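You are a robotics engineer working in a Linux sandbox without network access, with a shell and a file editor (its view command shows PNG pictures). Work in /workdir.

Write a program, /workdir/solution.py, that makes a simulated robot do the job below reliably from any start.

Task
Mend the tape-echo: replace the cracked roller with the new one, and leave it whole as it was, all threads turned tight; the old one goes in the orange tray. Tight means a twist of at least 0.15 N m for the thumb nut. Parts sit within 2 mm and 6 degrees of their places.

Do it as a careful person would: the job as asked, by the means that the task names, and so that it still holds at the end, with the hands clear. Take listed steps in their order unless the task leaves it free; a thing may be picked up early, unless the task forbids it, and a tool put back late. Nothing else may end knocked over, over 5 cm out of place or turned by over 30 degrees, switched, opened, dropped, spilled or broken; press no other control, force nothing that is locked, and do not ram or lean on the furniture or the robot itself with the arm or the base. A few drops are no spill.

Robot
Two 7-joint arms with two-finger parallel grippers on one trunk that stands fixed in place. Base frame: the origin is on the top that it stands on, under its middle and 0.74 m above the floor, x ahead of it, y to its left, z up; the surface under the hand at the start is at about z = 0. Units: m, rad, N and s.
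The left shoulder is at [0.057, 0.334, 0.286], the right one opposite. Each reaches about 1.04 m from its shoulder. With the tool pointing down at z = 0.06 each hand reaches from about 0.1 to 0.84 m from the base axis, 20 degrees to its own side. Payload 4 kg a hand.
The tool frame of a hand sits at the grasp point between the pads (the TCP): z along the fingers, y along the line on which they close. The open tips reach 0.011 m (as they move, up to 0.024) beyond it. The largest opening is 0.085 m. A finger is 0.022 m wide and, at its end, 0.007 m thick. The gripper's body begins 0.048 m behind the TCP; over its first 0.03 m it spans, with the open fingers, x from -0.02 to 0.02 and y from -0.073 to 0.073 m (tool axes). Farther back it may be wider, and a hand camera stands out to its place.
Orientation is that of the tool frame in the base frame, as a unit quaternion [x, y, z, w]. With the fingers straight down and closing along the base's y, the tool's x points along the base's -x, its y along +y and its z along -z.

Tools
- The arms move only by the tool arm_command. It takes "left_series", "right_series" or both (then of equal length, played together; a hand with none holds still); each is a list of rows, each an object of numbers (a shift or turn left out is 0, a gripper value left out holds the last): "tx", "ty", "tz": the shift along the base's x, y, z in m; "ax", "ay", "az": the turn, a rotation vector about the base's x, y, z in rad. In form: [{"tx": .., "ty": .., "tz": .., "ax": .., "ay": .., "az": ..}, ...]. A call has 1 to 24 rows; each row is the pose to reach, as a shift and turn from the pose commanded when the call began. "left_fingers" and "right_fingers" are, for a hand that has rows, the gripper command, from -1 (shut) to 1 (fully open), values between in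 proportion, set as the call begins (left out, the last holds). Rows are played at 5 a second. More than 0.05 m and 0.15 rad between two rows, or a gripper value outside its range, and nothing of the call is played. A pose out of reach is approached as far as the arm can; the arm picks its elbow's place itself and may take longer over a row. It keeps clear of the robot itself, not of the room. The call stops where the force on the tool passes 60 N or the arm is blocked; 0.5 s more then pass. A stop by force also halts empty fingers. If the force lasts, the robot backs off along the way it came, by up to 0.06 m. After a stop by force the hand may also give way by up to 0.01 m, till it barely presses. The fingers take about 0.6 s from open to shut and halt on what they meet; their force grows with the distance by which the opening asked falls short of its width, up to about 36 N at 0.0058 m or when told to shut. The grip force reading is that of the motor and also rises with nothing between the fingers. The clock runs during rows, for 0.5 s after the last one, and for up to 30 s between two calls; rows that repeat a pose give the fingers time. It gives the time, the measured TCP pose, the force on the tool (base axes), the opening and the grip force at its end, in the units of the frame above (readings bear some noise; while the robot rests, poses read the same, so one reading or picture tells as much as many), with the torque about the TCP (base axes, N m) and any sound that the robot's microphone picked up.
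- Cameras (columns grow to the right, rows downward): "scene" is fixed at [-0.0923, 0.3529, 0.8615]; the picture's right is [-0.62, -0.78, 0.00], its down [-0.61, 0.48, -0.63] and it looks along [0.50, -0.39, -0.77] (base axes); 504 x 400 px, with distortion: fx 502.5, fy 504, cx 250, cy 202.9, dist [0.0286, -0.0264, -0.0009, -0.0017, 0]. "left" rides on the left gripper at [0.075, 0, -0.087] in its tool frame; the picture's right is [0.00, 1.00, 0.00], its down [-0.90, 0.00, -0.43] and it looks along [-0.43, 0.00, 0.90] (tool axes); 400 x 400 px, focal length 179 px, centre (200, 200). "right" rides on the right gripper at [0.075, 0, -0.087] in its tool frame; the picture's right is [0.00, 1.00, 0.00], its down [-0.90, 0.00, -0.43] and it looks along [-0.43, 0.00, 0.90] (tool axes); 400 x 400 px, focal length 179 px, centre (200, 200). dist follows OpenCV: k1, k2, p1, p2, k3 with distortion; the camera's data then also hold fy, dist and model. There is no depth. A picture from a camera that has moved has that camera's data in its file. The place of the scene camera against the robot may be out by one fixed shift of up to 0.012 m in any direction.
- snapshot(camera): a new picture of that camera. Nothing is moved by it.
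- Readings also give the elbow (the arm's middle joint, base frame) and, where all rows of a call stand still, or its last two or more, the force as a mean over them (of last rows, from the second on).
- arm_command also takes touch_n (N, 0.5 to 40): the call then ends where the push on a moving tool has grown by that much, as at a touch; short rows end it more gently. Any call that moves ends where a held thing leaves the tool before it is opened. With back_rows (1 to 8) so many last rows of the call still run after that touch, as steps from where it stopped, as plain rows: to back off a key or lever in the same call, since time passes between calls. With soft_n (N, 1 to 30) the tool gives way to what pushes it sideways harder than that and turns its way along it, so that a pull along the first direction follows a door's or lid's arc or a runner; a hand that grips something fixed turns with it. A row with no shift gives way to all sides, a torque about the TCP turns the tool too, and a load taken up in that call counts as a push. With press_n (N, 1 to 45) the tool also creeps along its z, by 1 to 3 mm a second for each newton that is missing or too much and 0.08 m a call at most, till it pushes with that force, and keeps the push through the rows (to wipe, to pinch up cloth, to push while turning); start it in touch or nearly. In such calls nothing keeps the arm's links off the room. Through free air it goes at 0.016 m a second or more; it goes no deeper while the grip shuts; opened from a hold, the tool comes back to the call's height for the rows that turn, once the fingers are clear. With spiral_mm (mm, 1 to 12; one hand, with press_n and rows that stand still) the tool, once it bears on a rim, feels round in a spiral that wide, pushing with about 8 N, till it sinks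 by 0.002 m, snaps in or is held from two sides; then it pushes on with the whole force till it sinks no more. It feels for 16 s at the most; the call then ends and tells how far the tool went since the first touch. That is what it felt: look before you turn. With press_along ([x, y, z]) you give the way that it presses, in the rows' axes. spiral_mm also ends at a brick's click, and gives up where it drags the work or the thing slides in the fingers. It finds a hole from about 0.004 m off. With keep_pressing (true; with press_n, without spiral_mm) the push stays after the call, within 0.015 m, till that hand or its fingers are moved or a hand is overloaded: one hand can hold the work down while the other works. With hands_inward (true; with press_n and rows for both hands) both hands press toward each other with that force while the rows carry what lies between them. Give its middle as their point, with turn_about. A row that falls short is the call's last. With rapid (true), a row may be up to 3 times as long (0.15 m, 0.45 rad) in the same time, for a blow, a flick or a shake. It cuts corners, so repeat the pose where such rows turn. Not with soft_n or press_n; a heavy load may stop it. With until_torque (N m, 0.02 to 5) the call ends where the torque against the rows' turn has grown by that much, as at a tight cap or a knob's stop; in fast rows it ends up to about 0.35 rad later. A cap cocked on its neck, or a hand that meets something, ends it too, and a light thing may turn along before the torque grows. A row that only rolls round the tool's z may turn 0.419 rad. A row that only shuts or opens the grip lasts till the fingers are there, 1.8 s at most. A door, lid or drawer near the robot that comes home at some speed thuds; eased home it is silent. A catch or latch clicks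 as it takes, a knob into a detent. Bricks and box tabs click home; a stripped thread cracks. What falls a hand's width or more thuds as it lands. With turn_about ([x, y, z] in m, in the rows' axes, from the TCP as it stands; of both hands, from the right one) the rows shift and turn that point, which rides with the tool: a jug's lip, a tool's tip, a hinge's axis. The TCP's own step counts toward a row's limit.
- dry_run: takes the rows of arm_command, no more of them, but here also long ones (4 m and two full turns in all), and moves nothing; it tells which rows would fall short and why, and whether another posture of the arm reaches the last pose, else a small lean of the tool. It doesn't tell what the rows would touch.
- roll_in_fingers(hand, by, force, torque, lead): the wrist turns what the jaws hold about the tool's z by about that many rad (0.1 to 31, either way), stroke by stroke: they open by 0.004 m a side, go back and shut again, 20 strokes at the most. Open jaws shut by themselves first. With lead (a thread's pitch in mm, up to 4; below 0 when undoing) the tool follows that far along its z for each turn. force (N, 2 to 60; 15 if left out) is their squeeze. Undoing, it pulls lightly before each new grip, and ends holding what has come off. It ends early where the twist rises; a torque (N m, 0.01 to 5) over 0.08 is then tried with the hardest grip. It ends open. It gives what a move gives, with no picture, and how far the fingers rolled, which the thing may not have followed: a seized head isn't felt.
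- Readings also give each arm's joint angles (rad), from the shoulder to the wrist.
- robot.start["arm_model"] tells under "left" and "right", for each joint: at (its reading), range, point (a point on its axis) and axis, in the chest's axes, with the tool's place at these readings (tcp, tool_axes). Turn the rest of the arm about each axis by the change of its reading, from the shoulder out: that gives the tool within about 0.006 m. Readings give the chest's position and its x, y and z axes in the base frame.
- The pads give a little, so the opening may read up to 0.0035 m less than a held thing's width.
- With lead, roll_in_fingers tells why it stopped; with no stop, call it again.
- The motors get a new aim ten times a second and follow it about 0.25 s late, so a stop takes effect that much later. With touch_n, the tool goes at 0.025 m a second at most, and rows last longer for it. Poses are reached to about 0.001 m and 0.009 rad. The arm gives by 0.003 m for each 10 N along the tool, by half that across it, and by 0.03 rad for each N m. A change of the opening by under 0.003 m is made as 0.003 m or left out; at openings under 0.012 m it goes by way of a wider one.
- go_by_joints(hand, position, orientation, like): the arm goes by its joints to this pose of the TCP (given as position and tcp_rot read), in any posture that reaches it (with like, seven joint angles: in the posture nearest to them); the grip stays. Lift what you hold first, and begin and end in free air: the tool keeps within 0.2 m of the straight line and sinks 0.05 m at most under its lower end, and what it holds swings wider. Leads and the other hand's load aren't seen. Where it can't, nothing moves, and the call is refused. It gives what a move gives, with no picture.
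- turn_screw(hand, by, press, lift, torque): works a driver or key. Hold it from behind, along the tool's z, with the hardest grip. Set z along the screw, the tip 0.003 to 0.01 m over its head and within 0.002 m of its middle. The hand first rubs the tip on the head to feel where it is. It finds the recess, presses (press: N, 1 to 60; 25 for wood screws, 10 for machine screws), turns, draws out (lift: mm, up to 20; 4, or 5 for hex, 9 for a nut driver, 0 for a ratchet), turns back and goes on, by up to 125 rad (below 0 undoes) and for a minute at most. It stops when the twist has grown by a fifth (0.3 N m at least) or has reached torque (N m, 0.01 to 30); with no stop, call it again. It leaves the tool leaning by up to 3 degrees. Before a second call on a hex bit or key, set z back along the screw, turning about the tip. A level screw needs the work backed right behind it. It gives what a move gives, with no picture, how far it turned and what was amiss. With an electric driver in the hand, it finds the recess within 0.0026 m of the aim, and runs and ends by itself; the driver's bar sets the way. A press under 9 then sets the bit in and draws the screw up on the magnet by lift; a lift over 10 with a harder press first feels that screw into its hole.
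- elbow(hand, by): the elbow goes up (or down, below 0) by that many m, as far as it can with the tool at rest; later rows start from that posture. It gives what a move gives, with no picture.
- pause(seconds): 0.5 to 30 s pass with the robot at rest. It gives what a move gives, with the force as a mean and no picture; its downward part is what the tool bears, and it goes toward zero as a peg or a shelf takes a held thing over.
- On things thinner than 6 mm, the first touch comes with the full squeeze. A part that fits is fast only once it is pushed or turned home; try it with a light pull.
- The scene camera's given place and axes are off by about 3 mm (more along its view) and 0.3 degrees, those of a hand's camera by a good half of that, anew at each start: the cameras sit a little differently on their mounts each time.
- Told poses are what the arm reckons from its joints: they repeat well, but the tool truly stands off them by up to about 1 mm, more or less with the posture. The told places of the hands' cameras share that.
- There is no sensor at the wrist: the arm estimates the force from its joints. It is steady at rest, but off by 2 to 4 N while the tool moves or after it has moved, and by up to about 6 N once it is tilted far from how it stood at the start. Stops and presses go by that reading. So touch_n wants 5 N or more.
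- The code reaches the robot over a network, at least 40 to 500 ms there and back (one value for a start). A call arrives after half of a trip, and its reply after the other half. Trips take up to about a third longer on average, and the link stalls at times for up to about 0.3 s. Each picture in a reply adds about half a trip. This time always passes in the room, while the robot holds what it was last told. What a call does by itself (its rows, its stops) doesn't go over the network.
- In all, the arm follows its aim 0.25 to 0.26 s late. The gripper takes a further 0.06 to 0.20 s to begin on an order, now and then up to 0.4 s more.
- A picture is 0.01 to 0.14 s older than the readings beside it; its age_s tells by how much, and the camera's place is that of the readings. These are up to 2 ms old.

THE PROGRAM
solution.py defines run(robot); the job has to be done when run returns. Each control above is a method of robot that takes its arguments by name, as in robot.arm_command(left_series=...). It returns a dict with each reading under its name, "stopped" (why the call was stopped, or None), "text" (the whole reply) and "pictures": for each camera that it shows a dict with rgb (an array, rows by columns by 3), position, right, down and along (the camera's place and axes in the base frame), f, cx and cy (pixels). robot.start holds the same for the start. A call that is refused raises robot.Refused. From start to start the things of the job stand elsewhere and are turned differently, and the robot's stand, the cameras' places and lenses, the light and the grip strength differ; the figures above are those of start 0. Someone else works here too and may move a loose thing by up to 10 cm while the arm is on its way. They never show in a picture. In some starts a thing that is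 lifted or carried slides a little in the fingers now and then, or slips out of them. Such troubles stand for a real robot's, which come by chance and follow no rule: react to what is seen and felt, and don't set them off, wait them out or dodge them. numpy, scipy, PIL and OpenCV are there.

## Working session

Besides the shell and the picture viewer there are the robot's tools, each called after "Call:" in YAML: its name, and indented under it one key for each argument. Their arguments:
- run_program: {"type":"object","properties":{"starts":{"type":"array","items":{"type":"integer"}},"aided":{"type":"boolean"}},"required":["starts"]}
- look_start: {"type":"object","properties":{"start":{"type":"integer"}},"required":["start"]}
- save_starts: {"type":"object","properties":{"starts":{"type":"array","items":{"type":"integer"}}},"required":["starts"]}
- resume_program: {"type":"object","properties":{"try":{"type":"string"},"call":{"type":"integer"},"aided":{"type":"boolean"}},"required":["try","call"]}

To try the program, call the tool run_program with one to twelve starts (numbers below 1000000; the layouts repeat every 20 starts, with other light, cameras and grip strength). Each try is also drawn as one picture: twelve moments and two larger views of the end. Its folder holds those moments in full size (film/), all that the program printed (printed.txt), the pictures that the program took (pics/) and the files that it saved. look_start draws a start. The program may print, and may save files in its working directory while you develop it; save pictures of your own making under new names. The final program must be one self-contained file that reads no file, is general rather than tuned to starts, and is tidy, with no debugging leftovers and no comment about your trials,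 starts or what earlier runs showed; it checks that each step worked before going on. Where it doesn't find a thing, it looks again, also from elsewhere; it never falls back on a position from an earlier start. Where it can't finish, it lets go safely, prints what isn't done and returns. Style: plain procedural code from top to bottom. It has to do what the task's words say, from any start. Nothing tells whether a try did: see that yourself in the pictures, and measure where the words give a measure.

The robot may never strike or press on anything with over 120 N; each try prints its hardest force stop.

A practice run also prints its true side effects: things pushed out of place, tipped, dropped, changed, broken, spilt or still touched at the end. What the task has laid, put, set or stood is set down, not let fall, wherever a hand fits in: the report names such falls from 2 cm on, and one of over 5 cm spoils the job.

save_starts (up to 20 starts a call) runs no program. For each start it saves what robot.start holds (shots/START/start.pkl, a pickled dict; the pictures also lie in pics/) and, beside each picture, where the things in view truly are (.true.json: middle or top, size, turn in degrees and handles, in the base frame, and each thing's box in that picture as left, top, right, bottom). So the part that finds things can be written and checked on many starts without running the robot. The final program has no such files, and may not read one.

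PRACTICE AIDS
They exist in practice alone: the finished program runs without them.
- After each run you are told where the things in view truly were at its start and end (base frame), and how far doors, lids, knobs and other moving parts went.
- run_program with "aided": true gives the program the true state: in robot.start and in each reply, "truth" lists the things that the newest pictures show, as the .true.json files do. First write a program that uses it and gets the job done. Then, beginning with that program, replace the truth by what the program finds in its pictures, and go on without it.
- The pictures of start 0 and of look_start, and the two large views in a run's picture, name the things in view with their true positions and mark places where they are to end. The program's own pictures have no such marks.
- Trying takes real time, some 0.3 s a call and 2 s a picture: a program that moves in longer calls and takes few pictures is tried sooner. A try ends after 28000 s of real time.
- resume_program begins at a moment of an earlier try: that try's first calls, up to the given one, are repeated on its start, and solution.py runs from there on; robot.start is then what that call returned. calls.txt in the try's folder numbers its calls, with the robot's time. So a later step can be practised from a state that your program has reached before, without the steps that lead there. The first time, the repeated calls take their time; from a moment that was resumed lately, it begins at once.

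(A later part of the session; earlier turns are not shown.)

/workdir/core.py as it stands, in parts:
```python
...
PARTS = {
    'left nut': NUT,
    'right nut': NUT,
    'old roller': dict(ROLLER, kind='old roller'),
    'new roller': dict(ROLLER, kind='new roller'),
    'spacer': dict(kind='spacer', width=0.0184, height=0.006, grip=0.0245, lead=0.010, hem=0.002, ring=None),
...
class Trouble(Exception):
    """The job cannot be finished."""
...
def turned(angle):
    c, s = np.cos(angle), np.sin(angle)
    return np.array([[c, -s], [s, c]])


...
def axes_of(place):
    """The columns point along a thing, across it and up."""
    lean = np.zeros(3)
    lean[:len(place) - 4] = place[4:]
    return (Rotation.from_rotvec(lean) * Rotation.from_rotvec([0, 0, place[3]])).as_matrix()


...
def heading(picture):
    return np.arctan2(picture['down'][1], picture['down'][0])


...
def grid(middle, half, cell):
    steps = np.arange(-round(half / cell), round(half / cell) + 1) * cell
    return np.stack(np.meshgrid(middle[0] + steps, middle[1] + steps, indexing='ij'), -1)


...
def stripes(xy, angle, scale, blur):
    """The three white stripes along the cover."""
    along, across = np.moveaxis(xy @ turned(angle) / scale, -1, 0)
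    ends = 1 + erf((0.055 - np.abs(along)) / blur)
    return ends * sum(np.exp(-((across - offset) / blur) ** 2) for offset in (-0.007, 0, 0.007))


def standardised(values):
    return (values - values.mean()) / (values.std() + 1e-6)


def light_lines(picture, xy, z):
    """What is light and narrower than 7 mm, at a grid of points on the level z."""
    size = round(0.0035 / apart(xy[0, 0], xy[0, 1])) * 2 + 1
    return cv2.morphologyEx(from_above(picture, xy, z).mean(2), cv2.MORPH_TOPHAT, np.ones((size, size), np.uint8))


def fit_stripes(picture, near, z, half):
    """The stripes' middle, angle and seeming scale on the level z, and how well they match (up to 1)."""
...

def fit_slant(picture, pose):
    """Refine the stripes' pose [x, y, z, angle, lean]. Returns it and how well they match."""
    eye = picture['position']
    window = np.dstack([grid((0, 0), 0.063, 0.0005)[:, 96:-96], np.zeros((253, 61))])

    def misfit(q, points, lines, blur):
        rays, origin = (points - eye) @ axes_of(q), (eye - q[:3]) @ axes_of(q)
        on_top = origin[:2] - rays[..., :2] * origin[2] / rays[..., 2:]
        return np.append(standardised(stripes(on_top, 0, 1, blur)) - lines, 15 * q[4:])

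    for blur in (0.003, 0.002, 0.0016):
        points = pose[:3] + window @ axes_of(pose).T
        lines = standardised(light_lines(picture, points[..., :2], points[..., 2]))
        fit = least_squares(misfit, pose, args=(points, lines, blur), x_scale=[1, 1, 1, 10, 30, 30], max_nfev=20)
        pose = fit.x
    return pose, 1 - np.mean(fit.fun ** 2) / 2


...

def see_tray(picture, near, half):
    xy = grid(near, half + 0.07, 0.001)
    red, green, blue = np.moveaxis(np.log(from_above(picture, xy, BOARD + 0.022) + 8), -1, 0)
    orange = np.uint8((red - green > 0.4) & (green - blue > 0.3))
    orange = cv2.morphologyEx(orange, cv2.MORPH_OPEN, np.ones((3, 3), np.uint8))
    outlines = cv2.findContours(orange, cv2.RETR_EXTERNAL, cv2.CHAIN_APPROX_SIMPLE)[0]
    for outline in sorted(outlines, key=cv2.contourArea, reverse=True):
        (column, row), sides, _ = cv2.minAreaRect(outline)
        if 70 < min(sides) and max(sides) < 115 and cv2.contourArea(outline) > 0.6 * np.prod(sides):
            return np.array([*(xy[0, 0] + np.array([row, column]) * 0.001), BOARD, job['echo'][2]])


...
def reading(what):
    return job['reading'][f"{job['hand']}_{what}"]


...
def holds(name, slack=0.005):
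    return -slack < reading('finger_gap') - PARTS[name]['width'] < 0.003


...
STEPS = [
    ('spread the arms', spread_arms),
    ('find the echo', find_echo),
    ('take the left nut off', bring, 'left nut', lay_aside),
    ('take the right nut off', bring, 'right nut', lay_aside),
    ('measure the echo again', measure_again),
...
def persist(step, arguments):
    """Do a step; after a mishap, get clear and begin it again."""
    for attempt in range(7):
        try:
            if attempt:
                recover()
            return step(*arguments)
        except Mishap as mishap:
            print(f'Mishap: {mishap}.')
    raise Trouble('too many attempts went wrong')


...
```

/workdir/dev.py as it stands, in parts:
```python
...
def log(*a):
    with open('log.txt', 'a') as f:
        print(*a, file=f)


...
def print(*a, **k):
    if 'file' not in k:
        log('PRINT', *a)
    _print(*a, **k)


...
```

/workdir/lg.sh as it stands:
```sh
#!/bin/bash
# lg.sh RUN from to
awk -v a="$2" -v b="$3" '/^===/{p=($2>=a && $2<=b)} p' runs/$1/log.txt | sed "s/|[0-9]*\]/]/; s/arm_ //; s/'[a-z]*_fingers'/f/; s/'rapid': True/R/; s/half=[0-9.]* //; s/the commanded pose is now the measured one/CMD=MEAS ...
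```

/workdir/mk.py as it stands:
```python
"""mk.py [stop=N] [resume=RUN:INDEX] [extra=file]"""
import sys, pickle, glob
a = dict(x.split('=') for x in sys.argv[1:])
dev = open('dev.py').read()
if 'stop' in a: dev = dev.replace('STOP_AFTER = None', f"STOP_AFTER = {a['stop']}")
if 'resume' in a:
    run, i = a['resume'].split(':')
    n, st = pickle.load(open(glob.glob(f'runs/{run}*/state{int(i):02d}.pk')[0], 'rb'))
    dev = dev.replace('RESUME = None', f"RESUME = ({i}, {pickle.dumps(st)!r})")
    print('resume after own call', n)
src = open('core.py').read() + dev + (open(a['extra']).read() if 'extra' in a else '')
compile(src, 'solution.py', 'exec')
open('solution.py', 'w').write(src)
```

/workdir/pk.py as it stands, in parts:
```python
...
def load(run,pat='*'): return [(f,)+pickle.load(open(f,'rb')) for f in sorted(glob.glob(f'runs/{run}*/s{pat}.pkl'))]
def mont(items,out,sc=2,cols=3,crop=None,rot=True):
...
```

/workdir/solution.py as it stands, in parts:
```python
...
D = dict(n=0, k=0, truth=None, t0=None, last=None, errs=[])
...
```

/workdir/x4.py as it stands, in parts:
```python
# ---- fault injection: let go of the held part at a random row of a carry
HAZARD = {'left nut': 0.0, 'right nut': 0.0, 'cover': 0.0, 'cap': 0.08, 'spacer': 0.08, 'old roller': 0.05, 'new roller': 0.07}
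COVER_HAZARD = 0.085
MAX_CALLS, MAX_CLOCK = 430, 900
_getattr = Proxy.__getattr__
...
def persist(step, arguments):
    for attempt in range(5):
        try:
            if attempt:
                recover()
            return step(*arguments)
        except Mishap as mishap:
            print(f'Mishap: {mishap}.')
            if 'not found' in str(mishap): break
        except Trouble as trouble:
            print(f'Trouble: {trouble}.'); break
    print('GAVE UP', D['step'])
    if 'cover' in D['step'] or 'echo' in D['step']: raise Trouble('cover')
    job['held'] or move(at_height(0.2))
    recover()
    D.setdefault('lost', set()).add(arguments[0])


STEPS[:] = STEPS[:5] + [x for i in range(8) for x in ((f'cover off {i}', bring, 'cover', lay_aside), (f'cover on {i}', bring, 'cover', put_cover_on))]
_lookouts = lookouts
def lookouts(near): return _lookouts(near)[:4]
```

```bash
cd /workdir; grep -h -c "^DROP" runs/019*/log.txt | paste -sd+ | bc; python3 - <<'EOF'
import glob,re
rows=[]
for d in sorted(glob.glob('runs/019*')):
    L=open(d+'/log.txt').read().split('\n')
    for i,l in enumerate(L):
        if l.startswith('DROP'):
            land=[x for x in L[i:i+6] if 'LANDED' in x and 'cover' in x]
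            z=re.search(r'\[(.*?)\]',l)[1].split()[2]
            rows.append((d[-2:],z,land[0].split("'head cover', ")[1][:-2] if land else '?'))
print(' | '.join(f'{a} z{b} {c}' for a,b,c in rows))
EOF
./lg.sh 019_start36 10 10 190 | sed 's/true=//' | head -40
```

```text
20 z0.07 [-0.011, -0.251, 0.028], 0, -90.0 | 20 z0.106 [0.011, -0.252, 0.028], 0, -88.0 | 20 z0.158 [-0.012, -0.162, 0.066], 24, -90.0 | 20 z0.109 [-0.012, -0.002, 0.079], 0, -90.0 | 20 z0.066 [-0.009, -0.251, 0.028], 0, -89.0 | 20 z0.11 [-0.013, 0.0, 0.079], 0, -90.0 | 20 z0.063 [-0.02, -0.252, 0.028], 0, -91.0 | 20 z0.158 [-0.002, -0.168, 0.079], 49, -84.0 | 21 z0.122 [-0.012, 0.253, 0.028], 0, -89.0 | 21 z0.14 [-0.012, -0.0, 0.079], 0, -90.0 | 21 z0.158 [0.001, 0.198, 0.057], 18, -94.0 | 21 z0.1 [-0.011, 0.001, 0.079], 0, -90.0 | 21 z0.158 [0.0, 0.163, 0.065], 23, -112.0 | 22 z0.125 [-0.012, -0.244, 0.028], 0, -93.0 | 22 z0.158 [-0.018, -0.164, 0.065], 23, -109.0 | 22 z0.158 [-0.013, -0.161, 0.066], 24, -85.0 | 22 z0.158 [-0.011, -0.161, 0.066], 24, -87.0 | 22 z0.113 [-0.012, -0.0, 0.079], 0, -91.0 | 22 z0.157 [-0.009, -0.161, 0.066], 24, -86.0 | 23 z0.06 [-0.012, -0.246, 0.028], 0, -88.0 | 23 z0.106 [-0.011, -0.0, 0.079], 0, -90.0 | 23 z0.158 [-0.008, -0.162, 0.066], 23, -79.0 | 23 z0.07 [-0.01, -0.243, 0.028], 0, -90.0 | 23 z0.108 [-0.012, -0.0, 0.079], 0, -90.0 | 23 z0.108 [-0.012, 0.001, 0.079], 0, -90.0 | 23 z0.109 [-0.012, -0.0, 0.079], 0, -90.0 | 24 z0.145 [-0.01, -0.254, 0.028], 0, -90.0 | 24 z0.065 [-0.018, -0.25, 0.028], 0, -92.0 | 24 z0.113 [-0.012, 0.001, 0.079], 0, -89.0 | 24 z0.061 [-0.013, -0.25, 0.028], 0, -90.0 | 24 z0.098 [-0.013, -0.0, 0.079], 1, -90.0 | 24 z0.157 [-0.016, -0.161, 0.066], 24, -93.0 | 24 z0.116 [-0.013, -0.0, 0.079], 0, -90.0 | 24 z0.051 [-0.01, -0.249, 0.028], 0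, -90.0 | 24 z0.069 [-0.01, -0.249, 0.028], 0, -90.0 | 25 z0.108 [-0.012, 0.001, 0.079], 0, -90.0 | 25 z0.142 [-0.007, -0.249, 0.028], 0, -89.0 | 25 z0.158 [-0.018, -0.161, 0.066], 24, -90.0 | 25 z0.086 [-0.009, -0.247, 0.028], 0, -90.0 | 25 z0.109 [-0.011, 0.0, 0.079], 0, -90.0 | 25 z0.125 [-0.009, -0.249, 0.028], 0, -90.0 | 25 z0.157 [-0.017, -0.161, 0.066], 24, -93.0 | 25 z0.062 [-0.009, -0.247, 0.028], 0, -90.0 | 25 z0.117 [-0.01, -0.001, 0.079], 0, -90.0 | 28 z0.063 [-0.011, 0.25, 0.028], 0, -89.0 | 28 z0.159 [-0.02, 0.2, 0.057], 18, -78.0 | 28 z0.115 [-0.012, -0.0, 0.079], 0, -90.0 | 28 z0.158 [0.008, 0.06, 0.087], 23, -77.0 | 28 z0.158 [-0.011, 0.23, 0.028], 0, -90.0 | 28 z0.157 [-0.011, 0.234, 0.028], 0, -88.0 | 29 z0.105 [-0.013, -0.0, 0.079], 0, -90.0 | 29 z0.087 [-0.031, -0.25, 0.028], 0, -93.0 | 29 z0.158 [-0.016, -0.162, 0.066], 24, -90.0 | 29 z0.158 [-0.008, -0.068, 0.094], 6, -87.0 | 29 z0.069 [-0.012, -0.253, 0.028], 0, -90.0 | 29 z0.157 [-0.018, -0.162, 0.066], 24, -88.0 | 29 z0.157 [-0.011, -0.199, 0.057], 18, -90.0 | 31 z0.158 [0.042, 0.178, 0.07], 84, -109.0 | 36 z0.122 [-0.012, 0.001, 0.079], 0, -90.0 | 36 z0.144 [-0.009, 0.25, 0.028], 0, -89.0 | 36 z0.157 [-0.009, 0.068, 0.092], 11, -88.0 | 36 z0.158 [-0.012, 0.076, 0.093], 9, -91.0 | 36 z0.158 [-0.014, 0.162, 0.066], 24, -88.0
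=== 10 cover on 2 (after call 253)
254 [463.6] r n1 [0.3146,0.2181,0.1093] y=-90.0 l=0.2 F=[-0.1,0.8,-1.1] g=0.0852 ff=0.1 {f: 1.0} 
   SEE s046 cover -> [0.3147,0.2187,0.009,1.5703] [] err=[0.7,-0.3] ([0.314,0.219,0.028],0) 0.4s
256 [465.0] r n1 [0.3146,0.218,0.1091] y=-90.0 l=0.2 F=[-0.1,0.8,-1.0] g=0.0852 ff=0.0 {f: 1.0} 
   SEE s047 cover -> [0.3146,0.2187,0.009,1.5707] [] err=[0.6,-0.3] ([0.314,0.219,0.028],0) 0.4s
258 [467.0] r n1 [0.3147,0.2183,0.0646] y=-90.0 l=0.4 F=[0.1,-0.8,-2.0] g=0.074 ff=0.1 {f: 0.74} 
259 [468.6] r n5 [0.3147,0.2189,0.045] y=-90.0 l=0.4 F=[1.4,-1.3,1.0] g=0.074 ff=0.0 {'touch_n': 10} 
260 [470.1] r n2 [0.3147,0.2187,0.0449] y=-90.0 l=0.4 F=[0.5,-0.9,0.1] g=0.056 ff=38.9 {f: -1.0} 
261 [471.3] r n3 [0.3149,0.219,0.0729] y=-90.0 l=0.3 F=[0.3,-0.1,-2.6] g=0.056 ff=38.4  
262 [472.4] r n2 [0.3148,0.2185,0.1576] y=-90.0 l=0.1 F=[-0.6,0.4,-1.9] g=0.056 ff=38.6  
263 [473.9] r n4 [0.3138,0.0726,0.1584] y=-90.0 l=0.2 F=[2.0,0.4,-1.2] g=0.056 ff=38.0  
DROP cover cover on 2 [0.314 0.073 0.158] echo [ 0.324 -0.031 -0.001]
264 [474.9] r n2 [0.3125,-0.0107,0.1577] y=-90.4 l=0.5 F=[-0.5,1.0,-1.6] g=0.062 ff=0.0 {f: 0.46} 
265 [476.5] r n3 [0.3126,-0.0105,0.1577] y=-90.4 l=0.4 F=[-0.6,0.1,-1.6] g=0.034 ff=0.1 {f: -0.2} 
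   LANDED scene [('head cover',[-0.014,0.162,0.066],24,-88.0)]
   LANDED right [('head cover',[-0.014,0.162,0.066],24,-88.0)]
PRINT Mishap: the cover slipped out of the fingers.
266 [477.8] r n1 [0.3126,-0.0105,0.1576] y=-90.4 l=0.4 F=[-0.6,0.1,-1.6] g=0.034 ff=0.1  
=== 10 cover on 2 (after call 266)
267 [479.1] r n1 [0.3127,-0.01,0.1593] y=-90.4 l=0.5 F=[0.1,0.1,-1.0] g=0.0852 ff=0.2 {f: 1.0} 
   SEE s048 cover -> None [] err=None ([0.31,0.131,0.066],24) 2.7s
269 [482.9] r n1 [0.3126,-0.0104,0.1702] y=-90.4 l=0.2 F=[0.9,-0.3,-2.8] g=0.0852 ff=0.1  
270 [484.7] r n4 [0.3529,-0.0098,0.1707] y=0.5 l=0.2 F=[0.8,0.0,-0.5] g=0.0852 ff=0.0 {R,f: 1.0} 
   SEE s049 cover -> [0.3107,0.1395,0.0432,1.6049,-0.4103,-0.0041] [] err=[0.7,8.5] ([0.31,0.131,0.066],24) 4.1s
272 [491.0] r n4 [0.3101,0.1399,0.1496] y=-88.1 l=0.4 F=[0.7,-0.8,-0.1] g=0.0852 ff=0.2 {R,f: 1.0} 
273 [491.9] r n1 [0.311,0.1394,0.1429] y=-88.1 l=0.2 F=[-0.9,-1.0,0.1] g=0.0852 ff=0.0 {'touch_n': 15,f: 1.0} 
   SEE s050 cover -> [0.3105,0.1389,0.046,1.6456,-0.4117,-0.2049] [] err=[0.5,7.9] ([0.31,0.131,0.066],24) 2.3s
275 [495.2] r n1 [0.3108,0.1389,0.1464] y=-85.5 l=0.1 F=[0.8,0.8,-0.2] g=0.0852 ff=0.0 {f: 1.0} 
   SEE s051 cover -> [0.3106,0.1387,0.0454,1.641,-0.4123,-0.1826] [] err=[0.6,7.7] ([0.31,0.131,0.066],24) 2.1s
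277 [498.4] r n1 [0.3106,0.1388,0.1461] y=-85.5 l=0.1 F=[1.0,0.6,0.1] g=0.0852 ff=0.0 {f: 1.0} 
   SEE s052 cover -> [0.3106,0.1387,0.0455,1.6406,-0.4114,-0.1815] [] err=[0.6,7.7] ([0.31,0.131,0.066],24) 2.1s
279 [501.6] r n1 [0.311,0.1388,0.1449] y=-86.1 l=0.4 F=[-0.6,0.6,-0.3] g=0.0852 ff=0.1 {f: 1.0} 
   SEE s053 cover -> [0.3106,0.1386,0.0455,1.6384,-0.4181,-0.1713] [] err=[0.6,7.6] ([0.31,0.131,0.066],24) 2.0s
281 [505.2] r n4 [0.307,0.1465,0.1004] y=-88.2 l=25.8 F=[-0.5,0.6,-2.2] g=0.0744 ff=0.0 {f: 0.74} 
282 [507.0] r n6 [0.3109,0.1388,0.0819] y=-88.2 l=25.9 F=[-0.2,-0.4,-0.3] g=0.0744 ff=0.1 {'touch_n': 10} 
283 [508.4] r n2 [0.3105,0.1385,0.0816] y=-88.2 l=25.9 F=[0.7,-0.3,-0.6] g=0.0592 ff=38.6 {f: -1.0} 
PRINT Mishap: the fingers missed the cover.
284 [509.6] r n2 [0.3105,0.1385,0.0815] y=-88.2 l=25.9 F=[0.8,-0.3,-0.8] g=0.0712 ff=0.1 {f: 0.68} 
285 [511.1] r n4 [0.3105,0.1385,0.1502] y=-85.8 l=0.1 F=[0.4,0.9,-1.6] g=0.0712 ff=0.1  
=== 10 cover on 2 (after call 285)bash: bc: command not found
```

```bash
cd /workdir; python3 - <<'EOF'
from pk import *
a=load('019_start31')[-6:]; b=load('019_start36')[-3:]
mont([(x[0][5:],x[1]['rgb']) for x in a[1:]+b[-1:]],'v/a19.png',sc=1.2,cols=3)
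EOF
./lg.sh 019_start31 5 5 200 | tail -28 | grep -v "^[0-9]"
```

```text
DROP cover cover off 0 [0.313 0.071 0.158] echo [ 0.323 -0.08  -0.   ]
   LANDED scene [('head cover',[0.042,0.178,0.07],84,-109.0)]
   LANDED right [('head cover',[0.042,0.178,0.07],84,-109.0)]
PRINT Mishap: the cover slipped out of the fingers.
=== 5 cover off 0 (after call 90)
   SEE s014 cover -> None [] err=None true=([0.365,0.098,0.07],84) 2.6s
   SEE s015 cover -> None [] err=None true=([0.365,0.098,0.07],84) 4.6s
   SEE s016 cover -> None [] err=None true=([0.365,0.098,0.07],84) 4.2s
   SEE s017 cover -> None [] err=None true=([0.365,0.098,0.07],84) 4.0s
   SEE s018 cover -> None [] err=None true=([0.365,0.098,0.07],84) 4.4s
PRINT Mishap: the cover was not found.
PRINT GAVE UP cover off 0
PRINT Stopped: cover. Not done: cover off 0,cover on 0,cover off 1,cover on 1,cover off 2,cover on 2,cover off 3,cover on 3,cover off 4,cover on 4,cover off 5,cover on 5,cover off 6,cover on 6,cover o
PRINT calls 105 clock 276.6
```

View /workdir/v/a19.png

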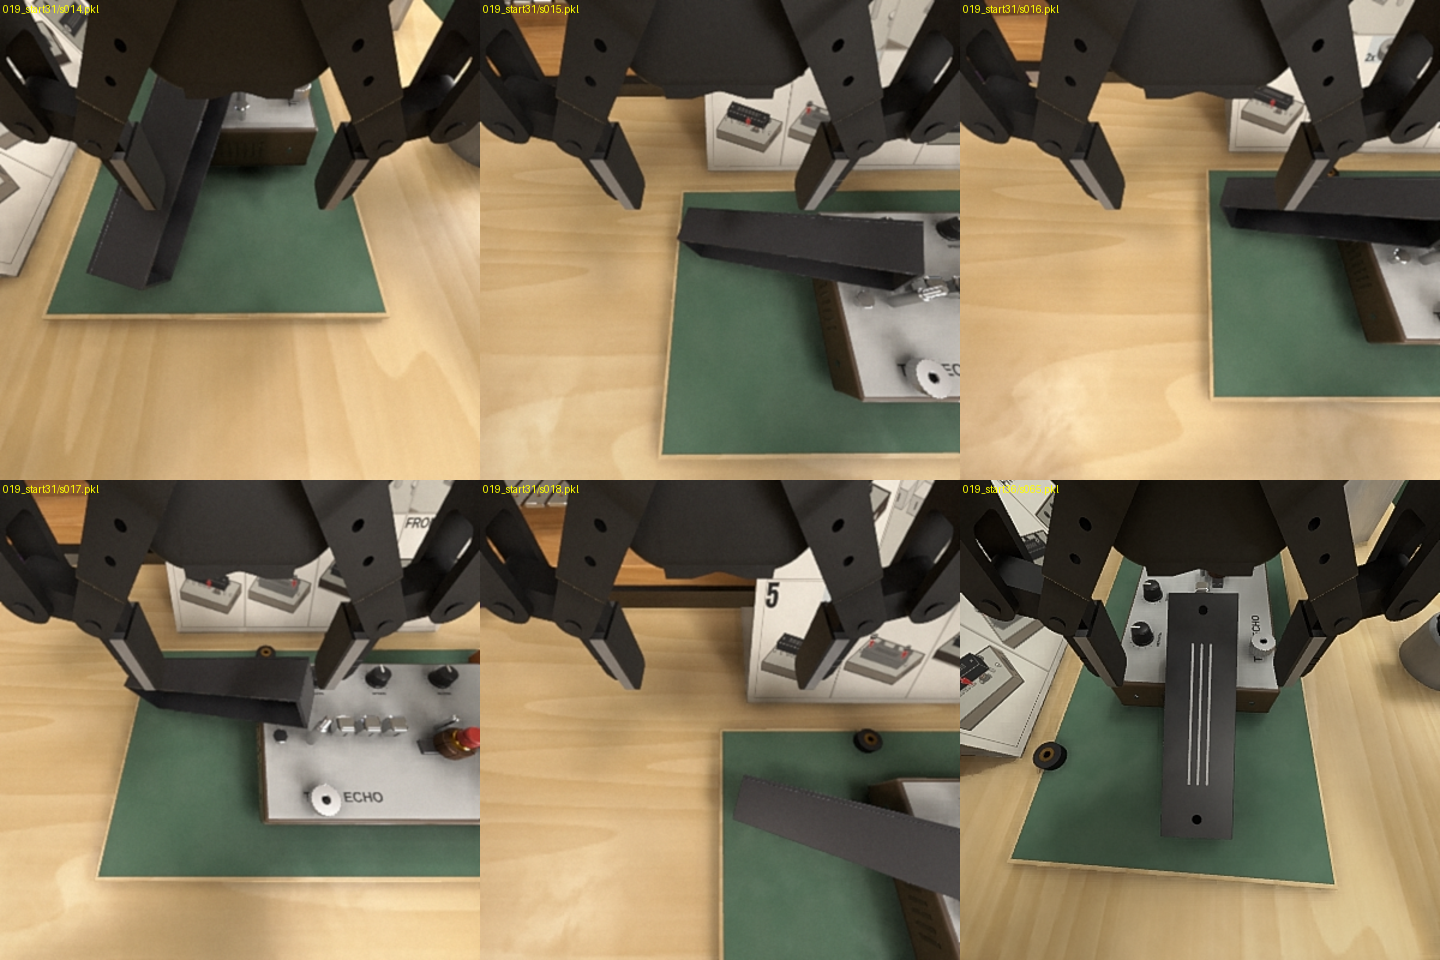

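```bash
cd /workdir; cp core.py core_v4.py; cat > ed4.py <<'EOF'
s = open('core.py').read()
def rep(a, b):
    global s
    assert s.count(a) == 1, (s.count(a), a)
    s = s.replace(a, b)
a = s.index('def fit_slant'); b = s.index('def see_tray')
s = s[:a] + '''def sloping(pose):
    """The place for a pose [x, y, z, angle, slope along its length]."""
    return np.append(pose[:4], pose[4] * turned(pose[3])[:, 1])


def fit_slope(picture, pose):
    """Refine the stripes' pose. Returns it and how well they match."""
    eye = picture['position']
    window = np.dstack([grid((0, 0), 0.063, 0.0005)[:, 96:-96], np.zeros((253, 61))])

    def misfit(q, points, lines, blur):
        axes = axes_of(sloping(q))
        rays, origin = (points - eye) @ axes, (eye - q[:3]) @ axes
        on_top = origin[:2] - rays[..., :2] * origin[2] / rays[..., 2:]
        return (standardised(stripes(on_top, 0, 1, blur)) - lines).ravel()

    for blur in (0.003, 0.002, 0.0016):
        points = pose[:3] + window @ axes_of(sloping(pose)).T
        lines = standardised(light_lines(picture, points[..., :2], points[..., 2]))
        fit = least_squares(misfit, pose, args=(points, lines, blur), x_scale=[1, 1, 1, 10, 30], max_nfev=20)
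        pose = fit.x
    return pose, 1 - np.mean(fit.fun ** 2) / 2


def see_askew(picture, near, half):
    """The place of a cover that may lie at any height and slope."""
    fits = {z: fit_stripes(picture, near, z, half) for z in (0.047, 0.097, 0.135)}
    z = max(fits, key=lambda level: fits[level][3])
    (xy, angle, scale, _), eye = fits[z], picture['position']
    pose, match = fit_slope(picture, np.array([*(eye + (np.append(xy, z) - eye) / scale), angle, 0]))
    if match > 0.8 and 0.03 < pose[2] < 0.16 and abs(pose[4]) < 0.8:
        return sloping(pose - [0, 0, PARTS['cover']['height'], 0, 0])


''' + s[b:]
rep("    return -slack < reading('finger_gap') - PARTS[name]['width'] < 0.003", "    return PARTS[name]['width'] - slack < reading('finger_gap') < 1.15 * PARTS[name]['width']")
open('core.py', 'w').write(s)
EOF
python3 ed4.py; cat > t20.py <<'EOF'
import glob, pickle, numpy as np, importlib.util, sys
from multiprocessing import Pool
def mod(f):
    spec = importlib.util.spec_from_file_location('c', f); c = importlib.util.module_from_spec(spec); spec.loader.exec_module(c); return c
old, new = mod('core_v4.py'), mod('core.py')
def one(f):
    p,T,st=pickle.load(open(f,'rb'))
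    t=[t for t in T or [] if t['name']=='head cover']
    if not t or 'cover' not in st['job']['doubtful'] or t[0]['tilt']>80 or t[0]['tilt']<5: return
    t=t[0]; tcp=p['position'][:2]+0.075*new.turned(new.heading(p))[:,0]
    d=np.hypot(*(tcp-t['centre'][:2]))
    if d>0.02 and p['position'][2]<0.255: return
    out=f"{f[14:-4]} d{d*1000:3.0f} tilt {t['tilt']:2}"
    for m in (old,new):
        q=m.see_askew(p,np.array(t['centre']),0.04)
        if q is None: out+=' | None'+' '*32; continue
        ctr=q[:3]+[0,0,0.038]-0.019*m.axes_of(q)[:,2]
        out+=f" | {np.degrees(np.hypot(*q[4:])):3.0f} err {((ctr-t['centre'])*1000).round(0).astype(int)!s:14} dyaw {(np.degrees(q[3])-t['yaw']+90)%180-90:4.0f}"
    return (f[:16],tuple(t['centre']),d>0.02),out
if __name__=='__main__':
    seen=set()
    for r in Pool(4).map(one, sorted(glob.glob('runs/01[79]_*/s*.pkl'))):
        if r and r[0] not in seen and (r[0][2]==False or 'None' in r[1]): seen.add(r[0]); print(r[1])
EOF
nproc; time python3 t20.py
```

```text
2
20/s020 d  6 tilt 22 |  23 err [1 0 1]        dyaw    0 |   8 err [ -6   4 -10]  dyaw    1
23/s025 d  7 tilt 22 |  15 err [-12   3  -7]  dyaw    0 |   5 err [ -7   4 -11]  dyaw   -0
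20/s031 d  6 tilt 24 |  23 err [-1  0  1]     dyaw    2 |  23 err [1 0 0]        dyaw    1
20/s075 d  8 tilt 24 |  24 err [-2  1  1]     dyaw    2 |  24 err [0 1 0]        dyaw    1
21/s035 d  9 tilt 18 |  19 err [ 1  0 -1]     dyaw    1 |  19 err [-1  0 -1]     dyaw    0
21/s058 d  9 tilt 23 |  25 err [0 1 1]        dyaw    2 |  23 err [-4  1 -1]     dyaw   -0
22/s027 d  7 tilt 23 |  23 err [-1  0  1]     dyaw    2 |  22 err [2 0 0]        dyaw    0
22/s030 d  9 tilt 23 |  23 err [-1  0  1]     dyaw    1 |  23 err [2 0 0]        dyaw   -0
22/s041 d  9 tilt 24 |  24 err [ 2 -1  1]     dyaw   -2 |  23 err [-1 -1  0]     dyaw   -1
22/s051 d  7 tilt 24 |  24 err [-3 -1  1]     dyaw    1 |  24 err [-1 -1  0]     dyaw   -0
22/s071 d  4 tilt 24 |  24 err [-3 -1  1]     dyaw    1 |  24 err [-1  0  0]     dyaw    0
23/s033 d  4 tilt 23 |  25 err [2 0 1]        dyaw   -2 |  24 err [-2  0  0]     dyaw    0
24/s051 d  9 tilt 24 |  23 err [-1 -1  0]     dyaw    0 |  23 err [ 0  0 -1]     dyaw   -0
25/s028 d  8 tilt 24 |  24 err [ 1 -1  1]     dyaw   -1 |  24 err [-1 -1  0]     dyaw   -0
25/s059 d  7 tilt 24 |  24 err [ 2 -1  1]     dyaw   -2 |  23 err [-1  0  0]     dyaw   -0
28/s027 d  5 tilt 18 |  19 err [2 0 0]        dyaw    0 |  20 err [ 2 -1  0]     dyaw   -0
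28/s049 d  7 tilt 23 |  22 err [ 0 -1  0]     dyaw   -0 |   8 err [  8  -3 -11]  dyaw    0
29/s031 d  9 tilt 24 |  23 err [0 0 0]        dyaw    0 |  23 err [1 0 0]        dyaw    0
29/s049 d  4 tilt  6 |   6 err [0 0 0]        dyaw   -0 |   3 err [2 0 0]        dyaw   -0
29/s066 d 11 tilt 24 |  25 err [-3  0  0]     dyaw    2 |  25 err [-1  0 -1]     dyaw   -0
29/s079 d  5 tilt 18 |  18 err [1 0 1]        dyaw   -1 |  18 err [0 0 0]        dyaw   -0
36/s029 d  4 tilt 11 |  10 err [ 0 -2 -1]     dyaw    0 |   3 err [ 3 -2 -3]     dyaw   -0
36/s041 d  5 tilt  9 |   8 err [ 2 -1 -1]     dyaw   -0 |   8 err [ 1 -1 -1]     dyaw   -0
36/s050 d  9 tilt 24 |  26 err [4 0 1]        dyaw    2 |  25 err [ 1 -1 -1]     dyaw   -0
36/s054 d  8 tilt 24 |  26 err [4 0 0]        dyaw    2 |  25 err [ 0 -1 -1]     dyaw   -0
36/s058 d  9 tilt 24 |  26 err [4 0 1]        dyaw    2 |  25 err [ 0  0 -1]     dyaw   -0
36/s062 d  8 tilt 24 |  26 err [4 0 0]        dyaw    2 |  25 err [ 1  0 -1]     dyaw   -0
real	9m12.777s
user	17m37.033s
sys	0m1.761s
```

```bash
cd /workdir; grep -B9 -A3 "did not get there" runs/019_start21/log.txt | sed "s/|[0-9]*\]/]/; s/arm_ //; s/, /,/g" | cut -c1-200; echo; grep -B7 "hand met" runs/019_start20/log.txt | sed "s/|[0-9]*\]/]/; s/arm_ //; s/, /,/g" | cut -c1-200
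```

```text
231 [448.9] r n1 [0.2634,0.2203,0.1091] y=-90.1 l=0.4 F=[0.0,-2.1,1.3] g=0.0852 ff=0.1 {'right_fingers': 1.0} 
   SEE s042 cover half=0.018 -> [0.2639,0.2196,0.009,1.5656] [] err=[-0.1,-0.4] true=([0.264,0.22,0.028],0) 0.3s
233 [450.9] r n1 [0.2636,0.2196,0.0647] y=-90.2 l=0.3 F=[-0.5,-1.7,1.9] g=0.0744 ff=0.1 {'right_fingers': 0.74} 
234 [452.6] r n5 [0.264,0.2203,0.0451] y=-90.2 l=0.3 F=[1.4,-0.2,2.0] g=0.0744 ff=0.0 {'touch_n': 10} 
235 [454.6] r n2 [0.2639,0.22,0.045] y=-90.2 l=0.3 F=[1.5,-0.5,1.9] g=0.0561 ff=32.1 {'right_fingers': -1.0} 
236 [455.9] r n3 [0.2638,0.2191,0.0733] y=-90.2 l=0.3 F=[1.3,0.5,1.1] g=0.0561 ff=32.4  
237 [457.0] r n2 [0.2637,0.22,0.1588] y=-90.2 l=0.3 F=[1.0,-2.1,0.9] g=0.0468 ff=0.4  ['heard: thud']
PRINT Mishap: the cover slipped out of the fingers.
238 [457.6] r n1 [0.2634,0.2187,0.1579] y=-90.2 l=0.3 F=[0.8,-1.4,1.9] g=0.0 ff=1.7  ['stopped in row 1 (right hand): the held thing left the tool; the commanded pose is now the measured one']
PRINT Mishap: the arm did not get there (stopped in row 1 (right hand): the held thing left the tool; the commanded pose is now the measured one).
239 [458.5] r n1 [0.2634,0.2188,0.1581] y=-90.2 l=0.3 F=[0.7,-1.1,2.0] g=0.0 ff=25.6  
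=== 10 cover on 2 (after call 239)
240 [461.1] r n5 [0.2637,0.2201,0.1087] y=-90.2 l=0.3 F=[1.1,-0.5,3.4] g=0.0849 ff=0.1 {'touch_n': 15,'right_fingers': 1.0} 

386 [635.7] l n1 [0.2661,-0.2091,0.1576] y=90.6 l=0.2 F=[0.8,-0.2,-0.6] g=0.0346 ff=0.0  
=== 13 cover off 4 (after call 386)
387 [638.3] l n5 [0.2659,-0.2089,0.1086] y=90.6 l=0.1 F=[0.2,-2.3,3.7] g=0.0853 ff=0.1 {'touch_n': 15,'left_fingers': 1.0} 
   SEE s073 cover half=0.018 -> [0.3004,-0.1118,-0.0067,1.7489,0.2881,0.4769] [] err=[27.4,35.2] true=([0.273,-0.147,0.079],49) 2.6s
389 [642.6] l n1 [0.2658,-0.2091,0.1486] y=90.6 l=0.5 F=[1.4,-2.2,1.5] g=0.0853 ff=0.1  
390 [644.6] l n3 [0.3003,-0.1125,0.1495] y=100.1 l=0.1 F=[0.4,-1.8,0.2] g=0.0853 ff=0.1 {'left_fingers': 1.0} 
391 [647.5] l n6 [0.3004,-0.1134,0.11] y=99.8 l=0.6 F=[2.9,0.1,3.2] g=0.086 ff=1.0 {'touch_n': 15,'left_fingers': 1.0} ["stopped in row 6 (left hand): the force on the tool changed by as much as was a
PRINT Mishap: the hand met something on its way down.
```

```bash
cd /workdir; cp core_v4.py core.py; python3 - <<'EOF'
s = open('core.py').read()
def rep(a, b):
    global s
    assert s.count(a) == 1, (s.count(a), a)
    s = s.replace(a, b)
rep("    return -slack < reading('finger_gap') - PARTS[name]['width'] < 0.003", "    return PARTS[name]['width'] - slack < reading('finger_gap') < 1.15 * PARTS[name]['width']")
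rep("for attempt in range(7):", "for attempt in range(9):")
open('core.py', 'w').write(s)
s=open('x4.py').read()
s=s[:s.index('\nSTEPS[:] = STEPS[:5]')]
s=s.replace("'cap': 0.08, 'spacer': 0.08, 'old roller': 0.05, 'new roller': 0.07","'cap': 0.2, 'spacer': 0.2, 'old roller': 0.06, 'new roller': 0.09").replace('COVER_HAZARD = 0.085','COVER_HAZARD = 0.0').replace('430, 900','520, 1100')
s=s.replace("    if 'cover' in D['step'] or 'echo' in D['step']: raise Trouble('cover')\n","    raise Trouble('lost')\n")
s+='''
STEPS[:] = STEPS[:12] + [x for i in range(3) for x in ((f'cap off {i}', bring, 'cap', lay_aside), (f'spacer off {i}', bring, 'spacer', lay_aside), (f'spacer on {i}', bring, 'spacer', put_on_spindle), (f'cap on {i}', bring, 'cap', press_cap_on))]
'''
open('x5.py','w').write(s)
EOF
python3 mk.py extra=x5.py; tail -22 solution.py
```

```text
    return go
Proxy.__getattr__ = inject

def persist(step, arguments):
    for attempt in range(5):
        try:
            if attempt:
                recover()
            return step(*arguments)
        except Mishap as mishap:
            print(f'Mishap: {mishap}.')
            if 'not found' in str(mishap): break
        except Trouble as trouble:
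            print(f'Trouble: {trouble}.'); break
    print('GAVE UP', D['step'])
    raise Trouble('lost')
    job['held'] or move(at_height(0.2))
    recover()
    D.setdefault('lost', set()).add(arguments[0])


STEPS[:] = STEPS[:12] + [x for i in range(3) for x in ((f'cap off {i}', bring, 'cap', lay_aside), (f'spacer off {i}', bring, 'spacer', lay_aside), (f'spacer on {i}', bring, 'spacer', put_on_spindle), (f'cap on {i}', bring, 'cap', press_cap_on))]
```

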